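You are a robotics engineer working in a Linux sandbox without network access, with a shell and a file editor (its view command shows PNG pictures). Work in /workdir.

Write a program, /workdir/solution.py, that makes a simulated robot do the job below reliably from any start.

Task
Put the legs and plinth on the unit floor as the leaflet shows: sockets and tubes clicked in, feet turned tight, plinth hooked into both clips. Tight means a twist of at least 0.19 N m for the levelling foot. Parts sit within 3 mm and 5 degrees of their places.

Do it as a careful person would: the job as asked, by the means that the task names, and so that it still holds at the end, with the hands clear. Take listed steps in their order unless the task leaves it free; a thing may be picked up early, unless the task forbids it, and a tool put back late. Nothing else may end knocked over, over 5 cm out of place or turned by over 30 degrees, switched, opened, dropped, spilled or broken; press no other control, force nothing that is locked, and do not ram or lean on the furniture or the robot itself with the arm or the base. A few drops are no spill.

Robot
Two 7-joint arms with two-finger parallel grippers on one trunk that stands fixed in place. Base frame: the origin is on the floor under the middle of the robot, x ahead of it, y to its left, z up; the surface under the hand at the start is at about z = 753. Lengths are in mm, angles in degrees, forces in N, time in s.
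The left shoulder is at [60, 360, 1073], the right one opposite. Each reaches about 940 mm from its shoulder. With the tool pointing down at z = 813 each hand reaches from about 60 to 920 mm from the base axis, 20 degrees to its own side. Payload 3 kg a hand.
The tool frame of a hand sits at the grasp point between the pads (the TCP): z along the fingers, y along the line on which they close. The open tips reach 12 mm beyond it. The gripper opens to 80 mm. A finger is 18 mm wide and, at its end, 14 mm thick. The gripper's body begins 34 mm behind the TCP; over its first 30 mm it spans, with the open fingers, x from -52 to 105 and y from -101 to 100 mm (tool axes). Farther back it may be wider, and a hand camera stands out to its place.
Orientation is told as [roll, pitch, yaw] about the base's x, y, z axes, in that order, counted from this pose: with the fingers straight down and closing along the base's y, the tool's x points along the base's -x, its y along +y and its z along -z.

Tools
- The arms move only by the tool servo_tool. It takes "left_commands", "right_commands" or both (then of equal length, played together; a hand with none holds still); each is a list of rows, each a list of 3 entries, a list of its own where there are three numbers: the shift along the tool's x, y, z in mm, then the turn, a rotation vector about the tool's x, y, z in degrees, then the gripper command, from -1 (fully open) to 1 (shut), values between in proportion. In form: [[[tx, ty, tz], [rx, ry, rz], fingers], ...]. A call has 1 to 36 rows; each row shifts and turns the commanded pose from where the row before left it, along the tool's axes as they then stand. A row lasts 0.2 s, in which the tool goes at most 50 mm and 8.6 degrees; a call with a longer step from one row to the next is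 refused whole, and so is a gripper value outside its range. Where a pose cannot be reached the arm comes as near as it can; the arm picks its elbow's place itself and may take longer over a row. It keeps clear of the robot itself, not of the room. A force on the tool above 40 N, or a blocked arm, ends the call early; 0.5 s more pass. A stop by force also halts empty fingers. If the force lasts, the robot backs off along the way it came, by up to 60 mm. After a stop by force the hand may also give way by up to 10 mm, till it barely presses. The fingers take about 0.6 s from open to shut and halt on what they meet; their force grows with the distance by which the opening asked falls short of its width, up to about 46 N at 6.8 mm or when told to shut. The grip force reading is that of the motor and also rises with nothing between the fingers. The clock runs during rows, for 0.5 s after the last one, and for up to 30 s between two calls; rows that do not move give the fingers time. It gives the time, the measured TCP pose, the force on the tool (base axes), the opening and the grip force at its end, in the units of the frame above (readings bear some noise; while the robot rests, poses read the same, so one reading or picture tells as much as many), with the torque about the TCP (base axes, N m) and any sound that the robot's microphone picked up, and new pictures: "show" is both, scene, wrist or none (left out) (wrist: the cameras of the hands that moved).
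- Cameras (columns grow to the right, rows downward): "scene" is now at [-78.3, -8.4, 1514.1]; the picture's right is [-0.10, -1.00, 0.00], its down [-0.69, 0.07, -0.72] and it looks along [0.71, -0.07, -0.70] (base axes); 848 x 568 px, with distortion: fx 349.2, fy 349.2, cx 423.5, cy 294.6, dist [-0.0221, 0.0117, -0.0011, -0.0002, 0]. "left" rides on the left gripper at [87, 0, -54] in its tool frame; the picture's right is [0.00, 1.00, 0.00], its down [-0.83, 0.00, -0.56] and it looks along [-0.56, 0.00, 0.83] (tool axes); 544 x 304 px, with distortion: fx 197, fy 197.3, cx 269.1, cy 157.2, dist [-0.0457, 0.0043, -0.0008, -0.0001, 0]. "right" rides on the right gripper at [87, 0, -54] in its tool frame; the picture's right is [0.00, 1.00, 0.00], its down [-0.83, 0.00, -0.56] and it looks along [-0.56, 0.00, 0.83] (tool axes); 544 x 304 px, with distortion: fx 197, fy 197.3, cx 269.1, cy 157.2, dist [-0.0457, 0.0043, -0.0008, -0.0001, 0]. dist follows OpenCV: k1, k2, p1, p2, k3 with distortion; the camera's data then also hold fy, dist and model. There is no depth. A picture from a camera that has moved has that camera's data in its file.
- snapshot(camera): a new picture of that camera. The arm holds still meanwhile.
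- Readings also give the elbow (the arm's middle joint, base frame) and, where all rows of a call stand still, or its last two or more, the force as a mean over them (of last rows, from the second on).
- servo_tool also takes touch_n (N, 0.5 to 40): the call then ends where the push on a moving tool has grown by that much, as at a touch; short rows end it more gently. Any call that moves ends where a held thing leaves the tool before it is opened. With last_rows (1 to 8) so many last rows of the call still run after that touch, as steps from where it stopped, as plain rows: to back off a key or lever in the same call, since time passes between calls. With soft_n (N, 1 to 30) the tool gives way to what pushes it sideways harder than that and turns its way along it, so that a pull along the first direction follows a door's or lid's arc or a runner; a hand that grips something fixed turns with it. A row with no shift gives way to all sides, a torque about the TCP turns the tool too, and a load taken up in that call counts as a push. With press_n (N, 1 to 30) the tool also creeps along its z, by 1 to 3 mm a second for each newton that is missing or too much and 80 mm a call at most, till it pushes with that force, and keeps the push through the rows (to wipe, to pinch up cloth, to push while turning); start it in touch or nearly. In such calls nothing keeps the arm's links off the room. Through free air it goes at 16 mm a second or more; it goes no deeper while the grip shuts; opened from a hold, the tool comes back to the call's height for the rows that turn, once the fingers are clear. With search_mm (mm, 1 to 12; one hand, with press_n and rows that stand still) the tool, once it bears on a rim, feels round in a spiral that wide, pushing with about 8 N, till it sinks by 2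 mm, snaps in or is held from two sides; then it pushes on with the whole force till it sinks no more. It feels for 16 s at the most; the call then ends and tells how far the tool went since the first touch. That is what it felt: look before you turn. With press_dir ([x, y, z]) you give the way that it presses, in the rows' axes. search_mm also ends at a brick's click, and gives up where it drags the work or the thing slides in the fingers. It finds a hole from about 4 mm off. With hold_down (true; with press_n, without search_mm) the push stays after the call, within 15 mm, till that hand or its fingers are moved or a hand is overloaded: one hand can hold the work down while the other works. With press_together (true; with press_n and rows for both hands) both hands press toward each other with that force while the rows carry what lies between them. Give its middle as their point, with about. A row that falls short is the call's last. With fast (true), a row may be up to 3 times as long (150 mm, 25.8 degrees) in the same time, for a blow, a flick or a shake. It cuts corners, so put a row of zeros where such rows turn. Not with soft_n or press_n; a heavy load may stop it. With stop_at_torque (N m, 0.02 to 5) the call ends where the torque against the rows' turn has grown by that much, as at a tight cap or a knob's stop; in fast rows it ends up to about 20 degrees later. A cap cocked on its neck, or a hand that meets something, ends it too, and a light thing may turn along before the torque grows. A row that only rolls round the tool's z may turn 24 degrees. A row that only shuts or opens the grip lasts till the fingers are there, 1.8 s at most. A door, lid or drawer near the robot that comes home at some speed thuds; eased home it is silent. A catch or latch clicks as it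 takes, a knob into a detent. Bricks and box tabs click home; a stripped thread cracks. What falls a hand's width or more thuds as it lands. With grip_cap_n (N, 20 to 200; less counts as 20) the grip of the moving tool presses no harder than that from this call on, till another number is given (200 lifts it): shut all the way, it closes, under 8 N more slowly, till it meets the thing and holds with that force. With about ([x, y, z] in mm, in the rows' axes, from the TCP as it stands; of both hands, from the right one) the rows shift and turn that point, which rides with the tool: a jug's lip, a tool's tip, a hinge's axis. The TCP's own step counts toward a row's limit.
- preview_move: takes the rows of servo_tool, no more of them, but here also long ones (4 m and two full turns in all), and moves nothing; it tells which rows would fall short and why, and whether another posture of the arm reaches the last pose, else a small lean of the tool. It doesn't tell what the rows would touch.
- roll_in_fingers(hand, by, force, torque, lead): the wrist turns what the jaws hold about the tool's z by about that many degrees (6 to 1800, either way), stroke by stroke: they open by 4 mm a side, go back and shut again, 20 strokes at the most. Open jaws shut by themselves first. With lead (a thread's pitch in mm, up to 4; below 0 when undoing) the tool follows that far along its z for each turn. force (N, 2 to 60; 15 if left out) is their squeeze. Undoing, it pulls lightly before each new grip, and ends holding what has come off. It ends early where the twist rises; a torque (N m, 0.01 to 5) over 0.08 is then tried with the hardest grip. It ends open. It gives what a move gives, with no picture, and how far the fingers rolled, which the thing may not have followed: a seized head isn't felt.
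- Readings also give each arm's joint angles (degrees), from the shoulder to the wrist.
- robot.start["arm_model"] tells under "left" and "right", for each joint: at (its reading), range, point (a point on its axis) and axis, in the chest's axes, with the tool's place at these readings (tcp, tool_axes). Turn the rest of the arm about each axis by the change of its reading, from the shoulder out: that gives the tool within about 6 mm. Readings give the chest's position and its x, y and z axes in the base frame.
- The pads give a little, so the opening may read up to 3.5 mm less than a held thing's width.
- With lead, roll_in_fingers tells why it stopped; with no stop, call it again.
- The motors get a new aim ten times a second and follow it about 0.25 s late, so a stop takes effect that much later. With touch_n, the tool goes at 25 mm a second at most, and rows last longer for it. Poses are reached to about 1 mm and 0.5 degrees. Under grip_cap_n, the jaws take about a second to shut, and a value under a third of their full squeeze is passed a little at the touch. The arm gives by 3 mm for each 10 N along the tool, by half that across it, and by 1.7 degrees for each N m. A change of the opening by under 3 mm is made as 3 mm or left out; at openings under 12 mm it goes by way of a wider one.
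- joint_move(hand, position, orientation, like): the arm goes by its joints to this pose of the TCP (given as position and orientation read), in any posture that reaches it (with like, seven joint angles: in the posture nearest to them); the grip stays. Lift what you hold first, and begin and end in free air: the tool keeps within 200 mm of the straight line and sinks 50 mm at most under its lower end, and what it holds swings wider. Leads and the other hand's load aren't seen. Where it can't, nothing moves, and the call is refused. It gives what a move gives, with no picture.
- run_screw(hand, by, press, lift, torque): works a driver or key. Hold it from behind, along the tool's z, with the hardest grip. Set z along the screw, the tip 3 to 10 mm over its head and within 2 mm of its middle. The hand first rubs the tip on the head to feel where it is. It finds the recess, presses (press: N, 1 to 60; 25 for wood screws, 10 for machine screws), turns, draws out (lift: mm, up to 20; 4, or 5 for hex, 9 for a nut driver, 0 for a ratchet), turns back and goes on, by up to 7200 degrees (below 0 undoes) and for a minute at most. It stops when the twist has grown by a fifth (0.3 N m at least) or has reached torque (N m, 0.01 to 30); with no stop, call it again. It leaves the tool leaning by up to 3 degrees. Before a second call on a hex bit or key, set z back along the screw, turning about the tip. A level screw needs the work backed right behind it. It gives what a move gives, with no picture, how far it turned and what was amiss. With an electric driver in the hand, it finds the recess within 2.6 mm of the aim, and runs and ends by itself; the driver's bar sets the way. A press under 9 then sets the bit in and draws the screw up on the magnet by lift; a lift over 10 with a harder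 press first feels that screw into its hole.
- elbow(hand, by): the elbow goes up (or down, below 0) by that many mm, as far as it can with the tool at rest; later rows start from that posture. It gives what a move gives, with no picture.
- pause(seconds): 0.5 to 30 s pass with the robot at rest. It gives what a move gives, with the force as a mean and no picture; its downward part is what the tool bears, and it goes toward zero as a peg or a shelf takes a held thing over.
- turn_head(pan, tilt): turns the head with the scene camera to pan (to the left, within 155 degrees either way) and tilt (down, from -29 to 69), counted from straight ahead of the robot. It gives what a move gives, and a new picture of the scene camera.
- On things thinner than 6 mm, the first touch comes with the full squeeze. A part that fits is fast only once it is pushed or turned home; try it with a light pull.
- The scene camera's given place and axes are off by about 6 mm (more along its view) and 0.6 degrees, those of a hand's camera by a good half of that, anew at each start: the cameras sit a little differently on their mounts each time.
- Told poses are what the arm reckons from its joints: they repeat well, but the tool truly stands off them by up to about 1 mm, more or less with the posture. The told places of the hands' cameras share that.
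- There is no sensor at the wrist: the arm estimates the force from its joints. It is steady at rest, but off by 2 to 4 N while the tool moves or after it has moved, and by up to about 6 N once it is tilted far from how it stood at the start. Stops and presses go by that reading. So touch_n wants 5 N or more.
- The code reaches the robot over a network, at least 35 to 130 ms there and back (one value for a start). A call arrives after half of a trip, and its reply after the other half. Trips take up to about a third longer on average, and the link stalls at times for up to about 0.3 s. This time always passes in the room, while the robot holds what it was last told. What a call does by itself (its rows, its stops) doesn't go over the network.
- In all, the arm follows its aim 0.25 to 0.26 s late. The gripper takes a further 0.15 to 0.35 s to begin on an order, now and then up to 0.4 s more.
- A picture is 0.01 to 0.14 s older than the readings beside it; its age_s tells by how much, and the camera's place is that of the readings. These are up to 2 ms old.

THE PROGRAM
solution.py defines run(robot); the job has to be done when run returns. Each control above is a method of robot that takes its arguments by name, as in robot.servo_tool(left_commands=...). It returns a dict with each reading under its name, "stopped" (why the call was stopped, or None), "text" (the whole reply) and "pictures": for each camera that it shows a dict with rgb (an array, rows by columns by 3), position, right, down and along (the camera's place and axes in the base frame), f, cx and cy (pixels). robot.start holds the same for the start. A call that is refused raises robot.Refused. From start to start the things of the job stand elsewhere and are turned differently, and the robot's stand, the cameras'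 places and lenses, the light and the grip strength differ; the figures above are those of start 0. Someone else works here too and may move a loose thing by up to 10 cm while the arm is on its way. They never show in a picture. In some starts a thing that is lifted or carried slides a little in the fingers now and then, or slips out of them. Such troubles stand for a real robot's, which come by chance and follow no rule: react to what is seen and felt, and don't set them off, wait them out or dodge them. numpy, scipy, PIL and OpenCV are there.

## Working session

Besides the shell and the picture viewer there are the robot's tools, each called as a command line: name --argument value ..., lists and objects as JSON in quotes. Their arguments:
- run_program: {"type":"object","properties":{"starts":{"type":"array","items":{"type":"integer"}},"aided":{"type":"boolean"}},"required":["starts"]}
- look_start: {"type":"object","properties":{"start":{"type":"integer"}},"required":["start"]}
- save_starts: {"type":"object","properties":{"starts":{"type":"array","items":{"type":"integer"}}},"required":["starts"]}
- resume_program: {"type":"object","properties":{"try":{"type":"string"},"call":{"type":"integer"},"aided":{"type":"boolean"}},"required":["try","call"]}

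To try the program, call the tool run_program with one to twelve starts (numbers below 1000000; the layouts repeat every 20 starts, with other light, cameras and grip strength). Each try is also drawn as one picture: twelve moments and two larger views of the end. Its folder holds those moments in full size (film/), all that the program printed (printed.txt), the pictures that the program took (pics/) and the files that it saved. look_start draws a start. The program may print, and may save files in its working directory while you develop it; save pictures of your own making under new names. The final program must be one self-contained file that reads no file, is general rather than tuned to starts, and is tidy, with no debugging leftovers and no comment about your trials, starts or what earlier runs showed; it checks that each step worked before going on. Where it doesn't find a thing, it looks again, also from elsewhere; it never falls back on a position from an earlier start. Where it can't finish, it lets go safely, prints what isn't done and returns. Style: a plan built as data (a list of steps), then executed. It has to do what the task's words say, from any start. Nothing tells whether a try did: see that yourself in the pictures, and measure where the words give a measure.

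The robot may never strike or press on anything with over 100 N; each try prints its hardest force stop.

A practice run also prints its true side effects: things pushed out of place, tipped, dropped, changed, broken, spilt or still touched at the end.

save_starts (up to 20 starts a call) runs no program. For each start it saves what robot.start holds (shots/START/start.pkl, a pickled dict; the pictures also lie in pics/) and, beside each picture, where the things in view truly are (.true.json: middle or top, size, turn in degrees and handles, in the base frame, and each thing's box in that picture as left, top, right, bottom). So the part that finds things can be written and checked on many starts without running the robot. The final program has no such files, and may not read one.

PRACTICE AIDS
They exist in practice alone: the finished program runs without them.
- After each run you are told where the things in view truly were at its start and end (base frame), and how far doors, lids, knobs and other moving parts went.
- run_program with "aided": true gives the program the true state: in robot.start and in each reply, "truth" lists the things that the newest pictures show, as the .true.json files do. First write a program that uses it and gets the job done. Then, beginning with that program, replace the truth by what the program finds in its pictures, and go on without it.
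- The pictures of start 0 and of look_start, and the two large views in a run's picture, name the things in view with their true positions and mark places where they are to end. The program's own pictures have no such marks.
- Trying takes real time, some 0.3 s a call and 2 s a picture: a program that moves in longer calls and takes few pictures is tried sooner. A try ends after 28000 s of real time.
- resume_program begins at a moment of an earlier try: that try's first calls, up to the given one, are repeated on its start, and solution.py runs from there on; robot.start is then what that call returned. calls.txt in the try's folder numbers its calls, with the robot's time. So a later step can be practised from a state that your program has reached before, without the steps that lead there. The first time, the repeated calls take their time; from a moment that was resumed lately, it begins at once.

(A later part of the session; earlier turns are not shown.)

```bash
cd /workdir && cat src/10_geometry.py src/15_parts.py src/20_vision.py
```

```text
import itertools
from dataclasses import dataclass, field, replace
from functools import cached_property

import cv2
import numpy as np
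from scipy.ndimage import gaussian_filter, map_coordinates, maximum_filter
from scipy.optimize import least_squares
from scipy.spatial.transform import Rotation

# ---------------------------------------------------------------------------- geometry
# Lengths are in mm and angles in degrees. A pose is a 4 x 4 matrix.

X, Y, Z = np.eye(3)
inverse = np.linalg.inv


def length(v):
    return np.linalg.norm(v, axis=-1)


def unit(v):
    return v / length(v)[..., None]


def turn(axis, degrees):
    return Rotation.from_rotvec(np.multiply(axis, degrees), degrees=True).as_matrix()


def frame(origin=(0, 0, 0), axes=np.eye(3)):
    pose = np.eye(4)
    pose[:3, :3], pose[:3, 3] = axes, origin
    return pose


def shifted(pose, shift):
    return frame(pose[:3, 3] + shift, pose[:3, :3])


def spun(pose, degrees):
    return pose @ frame(axes=turn(Z, degrees))


def carry(pose, points):
    return np.asarray(points, float) @ pose[:3, :3].T + pose[:3, 3]


def difference(a, b):
    """The shift and the rotation vector that take pose a to pose b, in the axes of a."""
    step = inverse(a) @ b
    return step[:3, 3], Rotation.from_matrix(step[:3, :3]).as_rotvec(degrees=True)


def axes_along(z, x_hint):
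    z = unit(z)
    x = unit(x_hint - z * (x_hint @ z))
    return np.column_stack([x, np.cross(z, x), z])


def heading(v):
    return np.degrees(np.arctan2(v[..., 1], v[..., 0]))


def wrap(degrees):
    return (degrees + 180) % 360 - 180


def angle_between(a, b):
    return np.degrees(np.arccos(np.clip(unit(a) @ unit(b), -1, 1)))


def grid(*ticks):
    return np.stack(np.meshgrid(*ticks, indexing="ij"), axis=-1).astype(float)


def circle(radius, z=0.0, count=32):
    angles = np.linspace(0, 2 * np.pi, count, endpoint=False)
    return np.column_stack([radius * np.cos(angles), radius * np.sin(angles), np.full(count, z)])


def spaced(low, high, step):
    return np.linspace(low, high, int(np.ceil(abs(high - low) / step)) + 1)


@dataclass
class Box:
    low: tuple
    high: tuple

    @cached_property
    def corners(self):
        return grid(*zip(self.low, self.high)).reshape(-1, 3)

    def surface(self, step):
        points = grid(*(spaced(a, b, step) for a, b in zip(self.low, self.high))).reshape(-1, 3)
        return points[(np.isclose(points, self.low) | np.isclose(points, self.high)).any(axis=1)]

    def distance(self, points):
        out = np.maximum(self.low - points, points - self.high)
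        return length(np.maximum(out, 0)) + np.minimum(out.max(axis=-1), 0)


@dataclass
class Drum:
    """A cylinder along z; with a bore it is a pipe, with a low radius a cone."""
    radius: float
    low: float
    high: float
    centre: tuple = (0, 0, 0)
    bore: float = -np.inf
    low_radius: float = 0.0

    @cached_property
    def corners(self):
        return np.vstack([circle(self.low_radius or self.radius, self.low),
                          circle(self.radius, self.high)]) + self.centre

    def surface(self, step):
        count = max(6, int(2 * np.pi * self.radius / step))
        return np.vstack([circle(self.radius, z, count) for z in spaced(self.low, self.high, step)]) + self.centre

    def distance(self, points):
        points = points - self.centre
        r, z = length(points[..., :2]), points[..., 2]
        side, end = np.maximum(r - self.radius, self.bore - r), np.maximum(self.low - z, z - self.high)
        return np.hypot(np.maximum(side, 0), np.maximum(end, 0)) + np.minimum(np.maximum(side, end), 0)


@dataclass(eq=False)
class Shape:
    name: str
    colour: str
    solids: list
    round: bool = False                         # looks the same at any turn about its z
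    tilts: tuple = (0,)                         # the tilts at which it comes to rest on a flat top
    yaws: range = range(0, 360, 24)             # the headings to try when looking for it
    sunk: float = 0.0                           # how deep it stands in its tray
    seat: float = 0.0                           # its height over the unit floor when fitted
    entry: float = 0.0                          # how far above that it first meets what takes it
    grips: list = field(default_factory=list)
    dark_marks: tuple = ()                      # points, and the way they face, that tell it from itself flipped
    flip: np.ndarray = None

    @cached_property
    def corners(self):
        return np.vstack([solid.corners for solid in self.solids])

    @cached_property
    def middle(self):
        return (self.corners.min(axis=0) + self.corners.max(axis=0)) / 2

    @cached_property
    def size(self):
        return float(length(self.corners - self.middle).max())

    @cached_property
    def surface(self):
        return np.vstack([solid.surface(max(12.0, self.size / 8)) for solid in self.solids])

    def resting(self, spot, tilt=0, yaw=0):
        """The pose in which it lies on a flat top with its middle over the spot."""
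        axes = turn(Z, yaw) @ turn(Y, tilt)
        return frame((*(spot - axes @ self.middle)[:2], spot[2] - (self.corners @ axes[2]).min()), axes)


@dataclass(eq=False)
class Body:
    shape: Shape
    pose: np.ndarray
    ground: float = -np.inf                     # the height of the top that it stands on or in

    @property
    def middle(self):
        return carry(self.pose, self.shape.middle)

    @property
    def tilt(self):
        return angle_between(self.pose[:3, 2], Z)

    def at(self, pose):
        return Body(self.shape, pose, self.ground)

    def distance(self, points):
        local = carry(inverse(self.pose), points)
        return np.min([solid.distance(local) for solid in self.shape.solids], axis=0)


def clearance(points, bodies, enough=30.0):
    """The least distance from the points to the bodies, counted up to enough."""
    low, high = points.min(axis=0), points.max(axis=0)
    for body in bodies:
        middle = body.middle
        if length(middle - np.clip(middle, low, high)) < body.shape.size + enough:
            near = points[length(points - middle) < body.shape.size + enough]
            if len(near):
                enough = min(enough, float(body.distance(near).min()))
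    return enough

# ---------------------------------------------------------------------------- the things of the job
# Each part is described as it stands when fitted, with z up and x toward the plinth's side.

FINGERS_DOWN = np.diag([-1.0, 1.0, -1.0])


@dataclass(eq=False)
class Grip:
    pose: np.ndarray                # of the tool, in the part's frame
    width: float
    opening: float                  # of the fingers on their way in and out
    fits: bool                      # the part can be fitted with this grip, not only laid down anew


def grips(point, width, opening, spins, pitches, fits=True):
    return [Grip(frame(point, turn(Z, spin) @ turn(Y, pitch) @ FINGERS_DOWN), width, opening, fits)
            for spin in spins for pitch in pitches]


ALL_ROUND, UPRIGHT = range(0, 360, 15), range(-30, 31, 10)
SOCKET = Shape("socket", "black", [Drum(7.5, -12, 0), Drum(29, 0, 4), Drum(20.5, 4, 26, bore=16.3)],
               round=True, tilts=(0, 29, 111, 180), sunk=12, seat=0, entry=12,
               grips=grips((0, 0, 25), 41, 56, ALL_ROUND, UPRIGHT)
               + grips((0, 0, 2), 58, 74, ALL_ROUND, (-145, -70, 70, 145), fits=False))
TUBE = Shape("tube", "grey", [Drum(16, 0, 74, bore=10), Drum(19, 33, 36)],
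             round=True, tilts=(0, 85, 95, 180), sunk=10, seat=6, entry=20,
             grips=grips((0, 0, 61), 32, 50, ALL_ROUND, UPRIGHT)
             + grips((-2.5, 0, 55), 32, 50, ALL_ROUND, (-48, -42, 42, 48), fits=False)
             + grips((-2.5, 0, 17), 32, 50, ALL_ROUND, (-135, 135), fits=False),
             dark_marks=[((0, 0, 74), Z)], flip=frame((0, 0, 74), turn(X, 180)))
FOOT = Shape("foot", "black", [Drum(9, 0, 30), Drum(14, 30, 35), Drum(22, 35, 41, low_radius=14), Drum(27.5, 41, 53)],
             round=True, tilts=(0, 66, 180), sunk=15, seat=50.5, entry=29.5,
             grips=grips((0, 0, 50), 54, 72, ALL_ROUND, UPRIGHT)
             + grips((0, 0, 35), 54, 72, ALL_ROUND, (-128, 128), fits=False))
CLIP = Shape("clip", "red", [Drum(20.3, 0, 16, bore=16.5), Box((18, -4.7, 0), (32, 4.7, 16)),
                             Drum(7.5, 0, 16, centre=(38, 0, 0))], seat=42, entry=38,
             grips=grips((0, 0, 17), 40, 56, (-30, -15, 0, 15, 30, 150, 165, 180, 195, 210), (-15, -8, 0, 8, 15))
             + grips((12.6, 0, 17.5), 65.8, 80, (90, 270), range(-24, 25, 8))
             + [grip for way in range(90, 271, 30) for grip in
                grips(turn(Z, way) @ (18.4, 0, 17), 5, 24, (way - 90, way + 90), (-15, 0, 15), fits=False)])
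PLINTH = Shape("plinth", "grey", [Box((-8, y, 0), (8, y + 74.5, 98)) for y in (-149, -74.5, 0, 74.5)]
               + [Box((-25, y - 5, 45), (-8, y + 5, 70)) for y in (-98, 98)],
               yaws=range(0, 360, 10), seat=0, entry=14,
               grips=[grip for y in (-62, 62) for grip in grips((0, y, 94), 16, 28, (-90, 90), (-35, -30, 0, 30, 35))],
               dark_marks=[((-10, y, 66), -X) for y in (-98, 98)], flip=frame(axes=turn(Z, 180)))
NEEDED = {PLINTH: 1, SOCKET: 4, FOOT: 4, TUBE: 4, CLIP: 2}
PINS = {"front left": (-21, 98, 50), "front right": (-21, -98, 50)}     # on the plinth
EYE = (38, 0, 8)                                                        # on a clip

BOARD = 18                                                              # the thickness of the floor and the trays
FLOOR = Shape("floor", "white", [Box((-150, -150, -BOARD), (150, 150, 0))], yaws=range(-40, 50, 10))
HOLES = {"front right": (72, -98, 0), "back right": (-100, -98, 0), "back left": (-100, 98, 0), "front left": (72, 98, 0)}
PLACES = {**HOLES, "front": (131, 0, 0)}
HOLE = Shape("hole", "dark", [Drum(8, -0.1, 0)], round=True)
HOLE_PATTERN = Shape("holes", "dark", [Drum(8, -0.1, 0, centre=place) for place in HOLES.values()])
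CLAMP = Shape("clamp", "red", [Box((-21, -11, 0), (21, 11, 28))])
LEAFLET = Shape("leaflet", "paper", [Box((0, y, z), (3, y + 140, z + 99)) for y in (-210, -70, 70) for z in (0, 99, 198)],
                tilts=(27,), yaws=range(-40, 50, 10))


# ---------------------------------------------------------------------------- seeing

FOUND = 0.55                    # the least share of an outline that has to lie on edges of the picture
CONFIRMED = 0.4                 # the same for a thing that is where it is expected
FREE, SLIDING = (5, 5, 3, 4, 4, 10), (5, 5, 0, 0, 0, 10)        # freedoms of a fit: along and about x, y, z
DIRECTIONS = circle(1, count=16)


class Trouble(Exception):
    """A step did not go as planned."""


def ramp(values, zero, one):
    return np.clip((values - zero) / (one - zero), 0, 1)


class Camera:
    """What has been learnt about a camera: how it shows white, and how it sits off its told place."""

    def __init__(self):
        self.white, self.fix = None, np.eye(4)


class View:
    def __init__(self, picture, camera, fingers=()):
        self.camera = camera
        self.matrix = np.array([[picture["f"], 0, picture["cx"]], [0, picture.get("fy", picture["f"]), picture["cy"]],
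                                [0, 0, 1]])
        axes = np.column_stack([picture["right"], picture["down"], picture["along"]])
        self.told = frame(picture["position"], Rotation.from_matrix(axes).as_matrix())
        self.rgb = cv2.undistort(picture["rgb"].astype(np.float32), self.matrix, np.array(picture.get("dist", [0.0] * 5)))
        self.blind = np.full(self.rgb.shape[:2], np.inf, np.float32)
        for corners in fingers:
            self.paint(self.blind, corners, 0)
        self.blind = cv2.erode(self.blind, np.ones((3, 3)))

    @property
    def pose(self):
        return self.told @ self.camera.fix

    def project(self, points, pose=None):
        """Columns and rows of points, and their depths."""
        pose = self.pose if pose is None else pose
        scaled = (points - pose[:3, 3]) @ (pose[:3, :3] @ self.matrix.T)
        depth = np.maximum(scaled[..., 2], 5.0)
        return scaled[..., :2] / depth[..., None], scaled[..., 2]

    def paint(self, image, corners, value):
        pixels, depth = self.project(corners)
        if depth.min() > 5:
            hull = cv2.convexHull(np.round(pixels).astype(np.int32))
            mask = cv2.fillConvexPoly(np.zeros(image.shape, np.uint8), hull, 1)
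            np.minimum(image, value, out=image, where=mask > 0)

    def colours(self, pixels):
        return np.stack([sample(self.rgb[..., channel], pixels, np.nan) for channel in range(3)], axis=-1)

    def likeness(self, colour):
        """For each pixel, from 0 to 1: how much it looks like that colour."""
        rgb = cv2.GaussianBlur(self.rgb, (0, 0), 0.7) / self.camera.white.astype(np.float32)
        light = rgb.mean(axis=2)
        red, warm = (rgb[..., 0] - rgb[..., 1]) / (light + 0.05), (rgb[..., 0] - rgb[..., 2]) / (light + 0.05)
        reddish = ramp(red, 0.35, 0.65) * ramp(warm / np.maximum(red, 0.1), 1.7, 1.4)
        if colour == "red":
            return reddish
        if colour == "black":
            return ramp(light + 0.2 * warm, 0.45, 0.3) * (1 - reddish)
        plain = ramp(warm, 0.42, 0.25)
        if colour == "grey":
            return plain * ramp(light, 0.12, 0.24) * ramp(light + 2.5 * np.minimum(warm, 0.02), 1.0, 0.7)
        zero, one = {"dark": (0.8, 0.64), "white": (0.4, 0.6), "paper": (0.12, 0.26)}[colour]
        return plain * ramp(light, zero, one)


def sample(image, pixels, outside=0.0):
    return map_coordinates(image, [pixels[..., 1], pixels[..., 0]], order=1, cval=outside)


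class Sight:
    """A view made ready to look for things of one colour among the other, known ones."""

    def __init__(self, view, colour, others):
        self.view, self.colour, self.likeness, self.response_cache = view, colour, view.likeness(colour), {}
        self.cover = np.minimum(view.blind, 1e4)        # for each pixel, the depth beyond which nothing is seen
        for body in others:
            for solid in body.shape.solids:
                corners = carry(body.pose, solid.corners)
                depth = view.project(corners.mean(axis=0))[1] - 6
                view.paint(self.cover, corners, 0 if body.shape.colour == colour else depth)
        self.cover = cv2.erode(self.cover, np.ones((5, 5)))

    def shows(self, points):
        pixels, depth = self.view.project(points)
        return pixels, (depth > 5) & (depth < sample(self.cover, pixels.round()))

    def outline(self, body):
        """Points of a body on its outline, and the outward directions there."""
        points, outward, hulls = [], [], []
        for solid in body.shape.solids:
            corners = carry(body.pose, solid.corners)
            pixels = self.view.project(corners)[0]
            first = cv2.convexHull(pixels.astype(np.float32), returnPoints=False).ravel()
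            second = np.roll(first, -1)
            sides = pixels[second] - pixels[first]
            normals, ends = unit(sides + 1e-9)[:, ::-1] * (1, -1), np.cumsum(length(sides))
            stations = np.linspace(0, ends[-1], int(np.clip(ends[-1] / 3, 8, 70)), endpoint=False)
            side = np.searchsorted(ends, stations, side="right")
            back = ((ends[side] - stations) / length(sides)[side])[:, None]
            points.append(back * corners[first[side]] + (1 - back) * corners[second[side]])
            outward.append(normals[side])
            hulls.append((normals, (normals * pixels[first]).sum(axis=1)))
        points, outward = np.vstack(points), np.vstack(outward)
        beside = self.view.project(points)[0] + 1.5 * outward
        keep = np.all([(beside @ normals.T - offsets).max(axis=1) > 0 for normals, offsets in hulls], axis=0)
        keep &= points[:, 2] > body.ground - 1.5
        return points[keep], outward[keep]

    def borders(self, inside, outside):
        """How well the colours on the two sides of an edge suit the outline of the sought thing."""
        return inside * (1 - (0.35 if self.colour == "grey" else 0.75) * outside)

    def responses(self, slack):
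        """For each outward direction and pixel: how much it looks like an outline within slack pixels."""
        if not self.response_cache:
            smooth = cv2.GaussianBlur(self.view.rgb, (0, 0), 0.8) / self.view.camera.white.astype(np.float32)
            down, right = np.gradient(smooth, axis=(0, 1))
            slopes = [length(right * x + down * y) for x, y, _ in DIRECTIONS[:len(DIRECTIONS) // 2].tolist()] * 2
            self.response_cache[0] = [
                ramp(slopes[k] - slopes[k - len(slopes) // 4], 0.01, 0.05)
                * self.borders(*(np.roll(self.likeness, np.round(way * direction[1::-1]).astype(int), (0, 1))
                                 for way in (2.4, -2.4))) for k, direction in enumerate(DIRECTIONS)]
        if slack not in self.response_cache:
            disc = cv2.getStructuringElement(cv2.MORPH_ELLIPSE, (2 * slack + 1,) * 2)
            self.response_cache[slack] = np.array([cv2.blur(cv2.dilate(response, disc), (slack | 1,) * 2)
                                                   for response in self.response_cache[0]])
        return self.response_cache[slack]

    def support(self, body, shifts, slack_mm):
        """For each shift of the body: how much of its outline the picture bears out, and how much of it shows."""
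        points, outward = self.outline(body)
        pixels, shown = self.shows(points + shifts[:, None])
        slack = slack_mm * self.view.matrix[0, 0] / length(body.middle - self.view.pose[:3, 3])
        responses = self.responses(int(np.clip(np.round(slack), 1, 10)))
        columns, rows = np.moveaxis(np.round(pixels * shown[..., None]).astype(int), -1, 0)
        borne = responses[np.argmax(outward @ DIRECTIONS[:, :2].T, axis=1), rows, columns]
        return (borne * shown).sum(axis=1), shown.sum(axis=1) + 0.1 * len(points) + 1

    def edges(self, body, reach):
        """The outline's points that show, their outward directions, the edges that lie nearest, their strengths."""
        points, outward = self.outline(body)
        pixels, shown = self.shows(points)
        points, outward, pixels = points[shown], outward[shown], pixels[shown]
        offsets = np.arange(-reach - 2.5, reach + 2.6, 0.5)
        line = pixels[:, None] + outward[:, None] * offsets[:, None]
        colours, likeness, offsets = self.view.colours(line) / self.view.camera.white, sample(self.likeness, line), offsets[5:-5]
        slope = np.nan_to_num(length(colours[:, 6:-4] - colours[:, 4:-6]))
        fitting = self.borders(likeness[:, :-10], likeness[:, 10:])
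        best = np.argmax(np.sqrt(slope) * fitting * (1 - 0.4 * (offsets / reach) ** 2), axis=1)
        near = np.abs(offsets - offsets[best, None]) <= 2
        weights = near * np.maximum(slope - 0.6 * (near * slope).max(axis=1, keepdims=True), 0) + 1e-9 * near
        found = (weights * offsets).sum(axis=1) / weights.sum(axis=1)
        strength = (ramp(slope, 0.015, 0.045) * ramp(fitting, 0.1, 0.55))[np.arange(len(best)), best]
        return points, outward, pixels + outward * found[:, None], strength


def shift_onto(body, sights, shifts, slack_mm):
    """Moves the body by that one of the shifts which suits the pictures best, and tells how well."""
    borne, shown = np.sum([sight.support(body, shifts, slack_mm) for sight in sights], axis=0)
    best = np.argmax(borne / shown)
    body.pose = shifted(body.pose, shifts[best])
    return borne[best] / shown[best]


def fit(body, sights, freedom, axes=np.eye(3)):
    """Draws the body onto the edges in the pictures, and tells the share of its outline that then lies on them.

    Its freedom is how far it may be off, along and about the given axes."""
    start, pivot, freedom = body.pose, body.middle, np.array(freedom, float)

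    def motion(amounts):
        move = amounts * freedom
        return frame(pivot + axes @ move[:3], turn(axes @ move[3:], 1)) @ frame(-pivot)

    def misses(amounts, marks, since):
        step = motion(amounts) @ inverse(motion(since))
        return np.concatenate([((sight.view.project(carry(step, points))[0] - edge) * outward).sum(axis=1)
                               for sight, (points, outward, edge, _) in zip(sights, marks)])

    amounts = np.zeros(6)
    for reach in (6, 4, 3, 2):
        marks, since = [sight.edges(body, reach) for sight in sights], amounts
        strength = np.concatenate([mark[3] for mark in marks])
        amounts = least_squares(lambda a: np.r_[strength * np.arcsinh(misses(a, marks, since) / (0.25 * reach)) / 2, a],
                                amounts, method="lm", ftol=1e-3).x
        body.pose = motion(amounts) @ start
    return float((strength * ramp(np.abs(misses(amounts, marks, since)), 1.8, 0.8)).sum() / (len(strength) + 10))


def likely_spots(sights, area, heights, size):
    """Places in the area where the sought colour shows from all sides, the clearest first."""
    step = size / 8
    points = grid(spaced(area[0][0], area[1][0], step), spaced(area[0][1], area[1][1], step), heights)
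    total, count = 0, 0
    for sight in sights:
        pixels, shown = sight.shows(points)
        total, count = total + shown * sample(sight.likeness, pixels), count + shown
    share = gaussian_filter(total / np.maximum(count, min(2, len(sights))), (3, 3, 0), mode="constant").max(axis=2)
    peaks = (share == maximum_filter(share, 7)) & (share > 0.25)
    return points[peaks][np.argsort(-share[peaks]), 0, :2]


def match(body, sights, freedom, axes=np.eye(3)):
    """Fits the body, and tells from 0 to 1 how well the pictures bear it out."""
    return (fit(body, sights, freedom, axes) + shift_onto(body, sights, np.zeros((1, 3)), 0)) / 2


def best_match(guesses, sights, spread, freedom, axes=np.eye(3)):
    """Of some guesses at one thing, each up to spread off along the first two axes, the best and how good it is."""
    ticks = np.linspace(-spread, spread, 11)
    shifts = grid(ticks, ticks, [0]).reshape(-1, 3) @ axes.T
    guesses = sorted(guesses, key=lambda guess: -shift_onto(guess, sights, shifts, spread / 8))[:14]
    guesses = sorted(guesses, key=lambda guess: -shift_onto(guess, sights, shifts / 4, spread / 24))[:5]
    scores = [match(guess, sights, freedom, axes) for guess in guesses]
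    return guesses[int(np.argmax(scores))], max(scores)


def right_way_round(body, sights):
    """Flips a body whose outline is nearly the same both ways, where its dark marks say so."""
    def evidence(pose):
        total = 0.0
        for sight in sights:
            light = sight.view.rgb.mean(axis=2)
            points, outward = sight.outline(body)
            pixels, shown = sight.shows(points)
            for point, facing in body.shape.dark_marks:
                mark = carry(pose, point)
                pixel, seen = sight.shows(mark[None])
                squareness = (pose[:3, :3] @ facing) @ unit(sight.view.pose[:3, 3] - mark)
                if seen[0] and squareness > 0.25 and shown.any():
                    own = np.median(sample(light, (pixels - 2.5 * outward)[shown]))
                    total += squareness * (0.75 - sample(light, pixel)[0] / own)
        return total

    if body.shape.dark_marks:
        body.pose = max(body.pose, body.pose @ body.shape.flip, key=evidence)


def settle(body, sights, levels):
    """Puts a body that was seen close to one of its ways to lie exactly so."""
    shape, middle, axes = body.shape, body.middle, body.pose[:3, :3]
    yaw = heading(axes[:, 2] if shape.round or shape.tilts[0] else axes[:, 0])
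    if shape.round:
        axes = turn(Z, yaw) @ turn(Y, body.tilt)
        body.pose = frame(middle - axes @ shape.middle, axes)
    ways = ways_to_lie(shape, middle[:2], levels, [yaw])
    offs = [max(abs(way.middle[2] - middle[2]) / 8, angle_between(way.pose[:3, 2], axes[:, 2]) / 7) for way in ways]
    if min(offs) < 1:
        way = ways[int(np.argmin(offs))]
        body.pose, body.ground = way.pose, way.ground
        fit(body, sights, SLIDING)


def ways_to_lie(shape, spot, levels, yaws=None):
    """The poses that a loose thing may have at a spot: in its tray, or at rest on a top of one of the levels."""
    ways = [Body(shape, shape.resting((*spot, levels[0] - shape.sunk)), levels[0])] if shape.sunk else []
    for level, tilt in itertools.product(levels, shape.tilts):
        turns = [0] if shape.round and tilt % 180 == 0 else yaws or shape.yaws
        ways += [Body(shape, shape.resting((*spot, level), tilt, yaw), level) for yaw in turns]
    return ways


def find(shapes, views, known, area, levels, guesses=()):
    """What the views show of these shapes, all of one colour, in an area or at the guesses; as (quality, body)."""
    sights = [Sight(view, shapes[0].colour, known) for view in views]
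    size = shapes[0].size
    heights = np.add(levels, 0.45 * np.ptp(shapes[0].corners[:, 2]))
    found = [best_match(list(guesses), sights, 6, FREE)] if guesses else []
    for spot in likely_spots(sights, area, heights, size)[:14]:
        if all(quality < FOUND or body.distance(np.array([*spot, body.middle[2]])) > 5 for body, quality in found):
            ways = [way for shape in shapes for way in ways_to_lie(shape, spot, levels)]
            found.append(best_match(ways, sights, 0.55 * size, FREE))
    kept = []
    for body, quality in sorted(found, key=lambda entry: -entry[1]):
        if quality > FOUND and all(length(body.middle - other.middle) > 0.8 * size for _, other in kept):
            right_way_round(body, sights)
            settle(body, sights, levels)
            kept.append((quality, body))
    return kept


def white_of(views, floor):
    points = carry(floor.pose, grid(spaced(-100, 100, 20), spaced(-100, 100, 20), [0]).reshape(-1, 3))
    return np.nanmedian(np.vstack([view.colours(view.project(points)[0]) for view in views]), axis=0)


def calibrate(views, floor):
    """Corrects the floor's pose on its level and the cameras' mounts together, till all views agree on the holes."""
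    sights = [Sight(view, "dark", []) for view in views]
    ticks = spaced(-56, 56, 4)
    shifts = grid(ticks, ticks, [0]).reshape(-1, 3)
    rough = max((Body(HOLE_PATTERN, spun(floor.pose, yaw)) for yaw in (0, 90)),
                key=lambda pattern: shift_onto(pattern, sights, shifts, 5)).pose
    marks = []
    for sight, place in itertools.product(sights, HOLES.values()):
        hole, quality = best_match([Body(HOLE, rough @ frame(place))], [sight], 10, (3, 3, 0, 0, 0, 0))
        if quality > FOUND:
            marks.append((sight.view, place, sight.view.project(hole.middle)[0]))
    cameras = list(dict.fromkeys(view.camera for view in views))
    if any(sum(view.camera is camera for view, _, _ in marks) < 10 for camera in cameras):
        raise Trouble("the holes of the floor do not show")

    def misses(amounts):
        floor.pose = spun(shifted(rough, (*amounts[:2], 0)), amounts[2])
        mounts = amounts[3:].reshape(-1, 6)
        for camera, mount in zip(cameras, mounts):
            camera.fix = frame(3 * mount[:3], turn(mount[3:], 0.4))
        return np.r_[np.concatenate([np.arcsinh((view.project(carry(floor.pose, place))[0] - pixel) / 0.4)
                                     for view, place, pixel in marks]), mounts.ravel()]

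    solved = least_squares(misses, np.zeros(3 + 6 * len(cameras)))
    if np.median(np.abs(misses(solved.x))) > 1.5:
        raise Trouble("the views do not agree on the holes of the floor")

    # The holes look the same turned half round; the floor's edges tell the plinth's side, where the margin is wide.
    sights = [Sight(view, "white", []) for view in views]
    half_round = frame(2 * HOLE_PATTERN.middle * (1, 1, 0), turn(Z, 180))
    floor.pose = max(floor.pose, floor.pose @ half_round,
                     key=lambda pose: shift_onto(floor.at(pose), sights, np.zeros((1, 3)), 2))
```

```bash
cd /workdir && cat src/30_arm.py src/40_cell.py
```

```text
# ---------------------------------------------------------------------------- the arms

ROW_MM, CARRY_MM, ROW_DEGREES, ROLL_DEGREES, MAX_ROWS = 45.0, 30.0, 8.0, 23.0, 36
STILL = (np.zeros(3), np.zeros(3))
HAND = np.vstack([Box((-20, -102, -110), (20, 102, -34)).surface(17),       # housing
                  Box((-52, -16, -83), (-29, 16, -47)).surface(16),         # box on its back
                  Box((80, -16, -80), (111, 16, -50)).surface(16),          # camera
                  Box((33, -5, -92), (80, 5, -68)).surface(16),             # its stalk
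                  circle(46, -110, 16), circle(88, -120, 24)])              # flange and handle
HAND_ROOM = Shape("hand", "white", [Box((-52, -102, -130), (111, 102, -34)), Drum(110, -330, -130)])
PAD = Box((-9, 0, -6), (9, 14, 12))
FINGER = np.vstack([PAD.surface(7), *(grid((-10, 0, 10), (outer - 8, outer), [z]).reshape(-1, 3)
                                      for outer, z in ((18, -12), (22, -17), (26, -23), (26, -32)))])
FINGER_OUTLINES = [PAD.corners,
                   np.vstack([Box((-9, 6, -6), (9, 16, 12)).corners, Box((-11, 10, -40), (11, 40, -22)).corners])]
CAMERA_AT, CLEAR_VIEW = np.array([87, 0, -54]), turn(Y, -24) @ Z            # in the tool's frame


def both_fingers(points, opening):
    one = points + Y * opening / 2
    return [one, one * (1, -1, 1)]


class Arm:
    def __init__(self, cell, name):
        self.cell, self.robot, self.name = cell, cell.robot, name
        self.side = 1 if name == "left" else -1
        start = self.robot.start
        model = start["arm_model"][name]
        point, axis = np.array(model["point"]), np.array(model["axis"])
        self.shoulder = np.array(start["chest position"]) + point[0] @ np.array(start["chest axes"])
        self.span = length(point[3] - point[1]) + length(point[5] - point[3])
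        to_tcp = np.array(model["tcp"]) - point[5]
        self.hand_length, self.wrist_offset = abs(to_tcp @ axis[6]), length(np.cross(to_tcp, axis[6]))
        self.twist_range = np.sort(-self.side * np.array(model["range"][6])) + (14, -14)
        self.camera = Camera()
        self.aim = self.pose                            # the commanded pose
        self.asked_opening = float(self.read("opening"))
        self.held, self.grip = None, None               # the part in the fingers, and how it lies in them
        self.heard = ""

    def read(self, what):
        return np.array(self.cell.reading[f"{self.name}_{what}"], float)

    @property
    def pose(self):
        angles = Rotation.from_euler("xyz", self.read("orientation"), degrees=True)
        return frame(self.read("position"), angles.as_matrix() @ FINGERS_DOWN)

    def look(self):
        picture = self.robot.snapshot(camera=self.name)["pictures"][self.name]
        return View(picture, self.camera, [carry(self.pose, finger) for outline in FINGER_OUTLINES
                                           for finger in both_fingers(outline, self.read("opening"))])

    # -- what the arm can reach; these take one pose or an array of them

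    def wrist(self, pose):
        along = pose[..., :3, 2]
        flange = pose[..., :3, 3] - self.hand_length * along
        return flange + self.wrist_offset * unit(np.cross(np.cross(along, self.shoulder - flange), along))

    def spare_reach(self, pose):
        return self.span - length(self.wrist(pose) - self.shoulder)

    def twist(self, pose):
        """The last joint's angle: how far the tool is turned about its z from camera-toward-shoulder."""
        toward = np.einsum("...i,...ij->...j", self.shoulder - pose[..., :3, 3], pose[..., :3, :3])
        middle = self.twist_range.mean()
        return middle + wrap(-heading(toward) - middle)

    def strain(self, pose):
        """How awkward a pose is; infinite where it is out of reach."""
        lean, twist, spare = angle_between(pose[..., :3, 2], -Z), self.twist(pose), self.spare_reach(pose)
        within = (lean < 55) & (spare > 0.5) & (twist > self.twist_range[0]) & (twist < self.twist_range[1])
        return np.where(within, (lean / 20) ** 2 + (twist / 100) ** 2 + 30 / (np.abs(spare) + 10), np.inf)

    # -- poses and the room that they take

    def posed(self, position, direction=-Z, twist=0.0):
        position = np.asarray(position, float)
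        return spun(frame(position, axes_along(direction, self.shoulder - position)), twist)

    def viewing(self, target, distance, lean, twist):
        """The pose from which the camera has the target in the clear part of its picture."""
        outward = unit((target - self.shoulder) * (1, 1, 0))
        axes = self.posed(target, turn(np.cross(outward, Z), lean) @ -Z, twist)[:3, :3]
        return frame(target - axes @ (CAMERA_AT + distance * CLEAR_VIEW), axes)

    def room(self, poses, opening, obstacles):
        """The least distance from the hand to the obstacles; the fingers, better known, may come 5 mm closer."""
        hand = np.vstack([np.vstack([carry(pose, HAND), self.wrist(pose) + circle(55, -68, 8)]) for pose in poses])
        fingers = np.vstack([carry(pose, finger) for pose in poses for finger in both_fingers(FINGER, opening)])
        return min(clearance(hand, obstacles), clearance(fingers, obstacles) + 5)

    def crossing(self, start, goal, height):
        """Poses from over start to over goal; the last joint turns the way that it has room for."""
        first, last = self.twist(start), self.twist(goal)
        count = 1 + int(max(length((goal - start)[:2, 3]) / (CARRY_MM - 2),
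                            max(length(difference(start, goal)[1]), abs(last - first)) / (ROW_DEGREES - 1)))
        poses = []
        for share in np.linspace(0, 1, count + 1):
            mix = (1 - share) * start + share * goal
            pose = self.posed((*mix[:2, 3], height), mix[:3, 2], (1 - share) * first + share * last)
            inward = unit((self.shoulder - pose[:3, 3]) * (1, 1, 0))
            poses.append(shifted(pose, 1.1 * max(0.0, -self.spare_reach(pose)) * inward))
        return poses

    def can_reach(self, *goals):
        """Asks the robot whether the arm gets to these poses, one after the other."""
        poses = [self.aim]
        for goal in goals:
            poses += self.crossing(poses[-1], goal, goal[2, 3] + 60)[4::4] + [goal]
        rows = self.rows([difference(a, b) for a, b in zip(poses, poses[1:])])
        return "fall short" not in self.robot.preview_move(**rows)["text"]

    # -- moving

    def rows(self, steps):
        fingers = float(np.clip(1 - self.asked_opening / 40, -1, 1))
        return {self.name + "_commands": [[shift.tolist(), rotation.tolist(), fingers] for shift, rotation in steps]}

    def send(self, steps, **options):
        """Plays steps of (shift, turn) with the grip as it is asked now, and tells why they stopped, if they did."""
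        reply = self.cell.reading = self.robot.servo_tool(**self.rows(steps), **options)
        self.heard += str(reply.get("heard", ""))
        for shift, rotation in steps:
            self.aim = self.aim @ frame(shift, turn(rotation, 1))
        if reply["stopped"] or "press_n" in options:
            self.aim = self.pose
        if self.held:
            self.held.pose = self.pose @ inverse(self.grip.pose)
            if "left the tool" in str(reply["stopped"]) or self.read("opening") < self.grip.width / 2:
                part, self.held = self.held, None
                self.cell.lose(part, f"the {part.shape.name} slipped out of the {self.name} hand")
        return reply["stopped"]

    def set_opening(self, opening):
        if opening != self.asked_opening:
            self.asked_opening = opening
            self.send([STILL])

    def steps_through(self, poses, row_mm):
        here, steps = self.aim, []
        for goal in poses:
            shift, rotation = difference(here, goal)
            count = int(np.ceil(max(length(shift) / row_mm, length(rotation) / ROW_DEGREES, 0.1)))
            steps += [(shift @ turn(rotation, k / count) / count, rotation / count) for k in range(count)]
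            here = goal
        return steps

    def glide(self, *poses, row_mm=None):
        """Straight lines through free air, and a correction where the last pose was missed."""
        for _ in range(3):
            steps = self.steps_through(poses, row_mm or (CARRY_MM if self.held else ROW_MM)) + [STILL]
            for first in range(0, len(steps), MAX_ROWS):
                stopped = self.send(steps[first:first + MAX_ROWS])
                if stopped:
                    raise Trouble(f"the {self.name} arm was stopped on its way ({stopped})")
            miss = max(map(length, difference(self.pose, poses[-1])))
            if miss < 1.5:
                return
            self.aim, poses = self.pose, poses[-1:]
        if miss > 3:
            raise Trouble(f"the {self.name} arm does not reach its aim")

    def travel(self, goal):
        """Up, across and down to the goal, as low as the things on the bench allow."""
        start, obstacles = self.aim, self.cell.obstacles(self)
        lowest = max(start[2, 3], goal[2, 3])
        for height in np.arange(lowest, lowest + 300, 10):
            poses = self.crossing(start, goal, height)
            load = [carry(pose @ inverse(self.grip.pose), self.held.shape.surface) for pose in poses] if self.held else []
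            if self.room(poses, self.read("opening"), obstacles) > 14 and not (load and clearance(np.vstack(load), obstacles) < 10):
                rise = poses[:1] if height > start[2, 3] + 1 else []
                return self.glide(*rise, *poses[1:-1], *(poses[-1:] if height > goal[2, 3] + 1 else []), goal)
        raise Trouble(f"there is no free way for the {self.name} arm")

    def park(self):
        rest = self.posed(self.shoulder + (360, self.side * 240, -50))
        if length(self.aim[:3, 3] - rest[:3, 3]) > 30:
            self.travel(rest)

    def look_round(self, target, stations):
        """Views of a spot from stations of (distance, lean, twist), or from as near to them as the arm can get."""
        views = []
        for distance, lean, twist in stations:
            poses = (self.viewing(target, distance + back, lean + more, twist) for back in (0, 60) for more in (0, 15, 30))
            pose = next((pose for pose in poses if self.spare_reach(pose) > 15
                         and self.room([pose], self.read("opening"), self.cell.obstacles(self)) > 25
                         and self.can_reach(pose)), None)
            if pose is not None:
                self.travel(pose)
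                views.append(self.look())
        return views

    # -- touching

    def feel(self, depth, force=7):
        """Goes slowly down, by that depth at most, till it touches."""
        self.send(self.steps_through([shifted(self.aim, -depth * Z)], 5.0) + [STILL], touch_n=force)

    def press(self, force, steps=(STILL,) * 3, **options):
        """Pushes straight down, however the hand leans."""
        return self.send(steps, press_n=force, press_dir=(-Z @ self.pose[:3, :3]).tolist(), **options)

    def ease(self):
        """Takes back a push, so that the hand stays where it is when the fingers open."""
        if self.read("contact_force")[2] > 6:
            self.press(1, (STILL,) * 5)

    def roll(self, degrees, row_degrees=ROLL_DEGREES, **options):
        count = int(np.ceil(abs(degrees) / row_degrees + 1e-6))
        return self.send([(np.zeros(3), Z * degrees / count)] * count + [STILL], **options)


# ---------------------------------------------------------------------------- what is known of the bench

ROUGH_LEVEL = 753                                   # of the work's top, till the hand cameras have measured it
WORK_AREA = ((350, -600), (1000, 600))
OVER_FLOOR = ((270, 0, -105), (270, 30, -60), (330, 0, 0), (225, 0, 20), (270, 30, 60), (270, 0, 105))
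SURVEY = ((300, 10, 70), (300, 10, 0), (300, 10, -70))
SECOND_SURVEY = ((240, 25, -100), (240, 0, 30), (240, 25, 100))
CLOSE_BY = ((190, 10, -60), (190, 10, 60))


def around(spot, reach):
    return spot[:2] - reach, spot[:2] + reach


class Cell:
    def __init__(self, robot):
        self.robot, self.reading = robot, robot.start
        self.arms = [Arm(self, "left"), Arm(self, "right")]
        self.floor = None
        self.boards, self.fixtures = [], []         # bench, floor and trays; clamps and leaflet
        self.loose, self.lost, self.fitted = [], [], {}
        self.in_work, self.taken_from = None, None  # the part taken last, and where it lay
        self.missed = []                            # tool poses at which a grasp failed
        self.turned = dict.fromkeys(HOLES, 0.0)     # how far each foot has been screwed in

    @property
    def levels(self):
        return [self.floor.pose[2, 3], self.floor.pose[2, 3] - BOARD]

    @property
    def things(self):
        return self.fixtures + self.loose + list(self.fitted.values())

    def other(self, arm):
        return self.arms[1 - self.arms.index(arm)]

    def obstacles(self, arm):
        return [body for body in self.boards + self.things if body is not arm.held] + [Body(HAND_ROOM, self.other(arm).pose)]

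    def use(self, arm):
        self.other(arm).park()
        return arm

    def nearest_arm(self, spot):
        return self.use(min(self.arms, key=lambda arm: length(spot - arm.shoulder)))

    def seat(self, shape, corner):
        return shifted(self.floor.pose @ frame(PLACES[corner]), Z * shape.seat)

    def note_fitted(self, part, corner):
        self.loose.remove(part)
        self.fitted[part.shape, corner] = part

    def lose(self, part, how):
        self.loose.remove(part)
        self.lost.append(part)
        raise Trouble(how)

    def add_board(self, low, high):
        self.boards.append(Body(Shape("board", "wood", [Box(tuple(low), tuple(high))]), self.floor.pose))

    # -- looking

    def sights(self, body, views):
        others = [thing for thing in self.things if thing is not body]
        return [Sight(view, body.shape.colour, others) for view in views]

    def measure(self, body, views, spread=6, freedom=SLIDING):
        """The pose in which the views show a body close to where it is thought to be, or None."""
        seen, quality = best_match([body.at(body.pose)], self.sights(body, views), spread, freedom)
        return seen.pose if quality > CONFIRMED else None

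    def missing(self, shape):
        return NEEDED[shape] - sum(thing.shape is shape for thing in self.things)

    def take_stock(self, looks):
        """Adds the missing parts that show best in these looks, each of (views, area)."""
        for shapes in ([PLINTH], [SOCKET, FOOT], [TUBE], [CLIP]):
            shapes = [shape for shape in shapes if self.missing(shape)]
            found = [entry for views, area in looks if shapes and views
                     for entry in find(shapes, views, self.things, area, self.levels, self.half_fitted(shapes))]
            for _, part in sorted(found, key=lambda entry: -entry[0]):
                if self.missing(part.shape) and all(length(part.middle - twin.middle) > 15 for twin in self.loose):
                    self.loose.append(part)

    def half_fitted(self, shapes):
        """Where a lost part would be if it had dropped into the place that it was meant for."""
        return [Body(part.shape, spun(shifted(self.seat(part.shape, corner), Z * rise), yaw), self.levels[0])
                for part in self.lost for corner in (["front"] if part.shape is PLINTH else HOLES) for rise in (2, 7, 12)
                for yaw in ([0] if part.shape.round else part.shape.yaws)
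                if part.shape in shapes and (part.shape, corner) not in self.fitted]

    def search(self, spots):
        """Looks for missing parts round each spot in turn, then once more from elsewhere."""
        spots = [*spots, *carry(self.floor.pose, [(x, y, 0) for x in (-70, 90) for y in (0, 280, -280)])]
        for stations, spot in itertools.product((SURVEY, SECOND_SURVEY), spots):
            if not any(map(self.missing, NEEDED)):
                break
            arm, before = self.nearest_arm(spot), list(self.loose)
            self.take_stock([(arm.look_round(spot, stations), around(spot, 220))])
            for part in [part for part in self.loose if part not in before]:
                self.inspect(part)
        if any(map(self.missing, NEEDED)):
            raise Trouble("cannot find " + " and ".join(f"a {shape.name}" for shape in NEEDED if self.missing(shape)))
        self.lost.clear()

    def search_for_lost(self):
        self.search([np.r_[part.middle[:2], self.levels[0]] for part in self.lost])

    def inspect(self, part):
        """Takes a close look at a part seen from afar, and strikes it off if it is not there."""
        views = self.nearest_arm(part.middle).look_round(part.middle, CLOSE_BY)
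        self.loose.remove(part)
        found = find([part.shape], views, self.things, around(part.middle, 30), self.levels, [part]) if views else [(1, part)]
        for _, seen in found[:1]:
            self.loose.append(seen)
            self.in_work = seen


def find_floor(cell):
    """Finds the floor roughly from the head, then exactly with the hand cameras; notes what stands round it."""
    for arm in cell.arms:
        arm.park()
    for pan in (0, 30, -30):
        scene = View(cell.robot.turn_head(pan=pan, tilt=45)["pictures"]["scene"], Camera())
        lightness = scene.rgb.min(axis=2)
        scene.camera.white = np.median(scene.rgb[lightness >= np.percentile(lightness, 95)], axis=0)
        found = find([FLOOR], [scene], [], WORK_AREA, [ROUGH_LEVEL - BOARD])
        if found:
            break
    else:
        raise Trouble("cannot find the unit floor")
    floor, views = found[0][1], {}
    scene.camera.white, from_head = white_of([scene], floor), floor.middle
    for arm in cell.arms:
        views[arm] = cell.use(arm).look_round(floor.pose[:3, 3], OVER_FLOOR)
        arm.camera.white = white_of(views[arm], floor)
    calibrate(sum(views.values(), []), floor)
    cell.floor, cell.boards, floor.ground = floor, [floor], floor.pose[2, 3] - BOARD
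    cell.add_board((-3000, -3000, -100), (3000, 3000, -BOARD))
    scene.told = shifted(scene.told, floor.middle - from_head)
    leaflets = find([LEAFLET], [scene], [floor], around(floor.middle + 300 * X, 350), [floor.ground])[:1]
    clamps = find([CLAMP], sum(views.values(), [])[2::3], [], around(floor.middle, 200), [floor.ground])[:2]
    cell.fixtures = [body for _, body in leaflets + clamps]


def find_parts(cell):
    """Each hand looks over its side of the bench; the parts on each side mark out a tray."""
    spots = {arm: cell.floor.pose[:3, 3] + Y * arm.side * 320 for arm in reversed(cell.arms)}
    cell.take_stock([(cell.use(arm).look_round(spot, SURVEY), around(spot, 220)) for arm, spot in spots.items()])
    cell.search([])
    for side in (1, -1):
        corners = [carry(inverse(cell.floor.pose) @ part.pose, part.shape.corners) for part in cell.loose]
        corners = [points for points in corners if side * points[:, 1].mean() > 0]
        if corners:
            cell.add_board((*np.vstack(corners).min(axis=0)[:2] - 20, -BOARD), (*np.vstack(corners).max(axis=0)[:2] + 20, 0))
```

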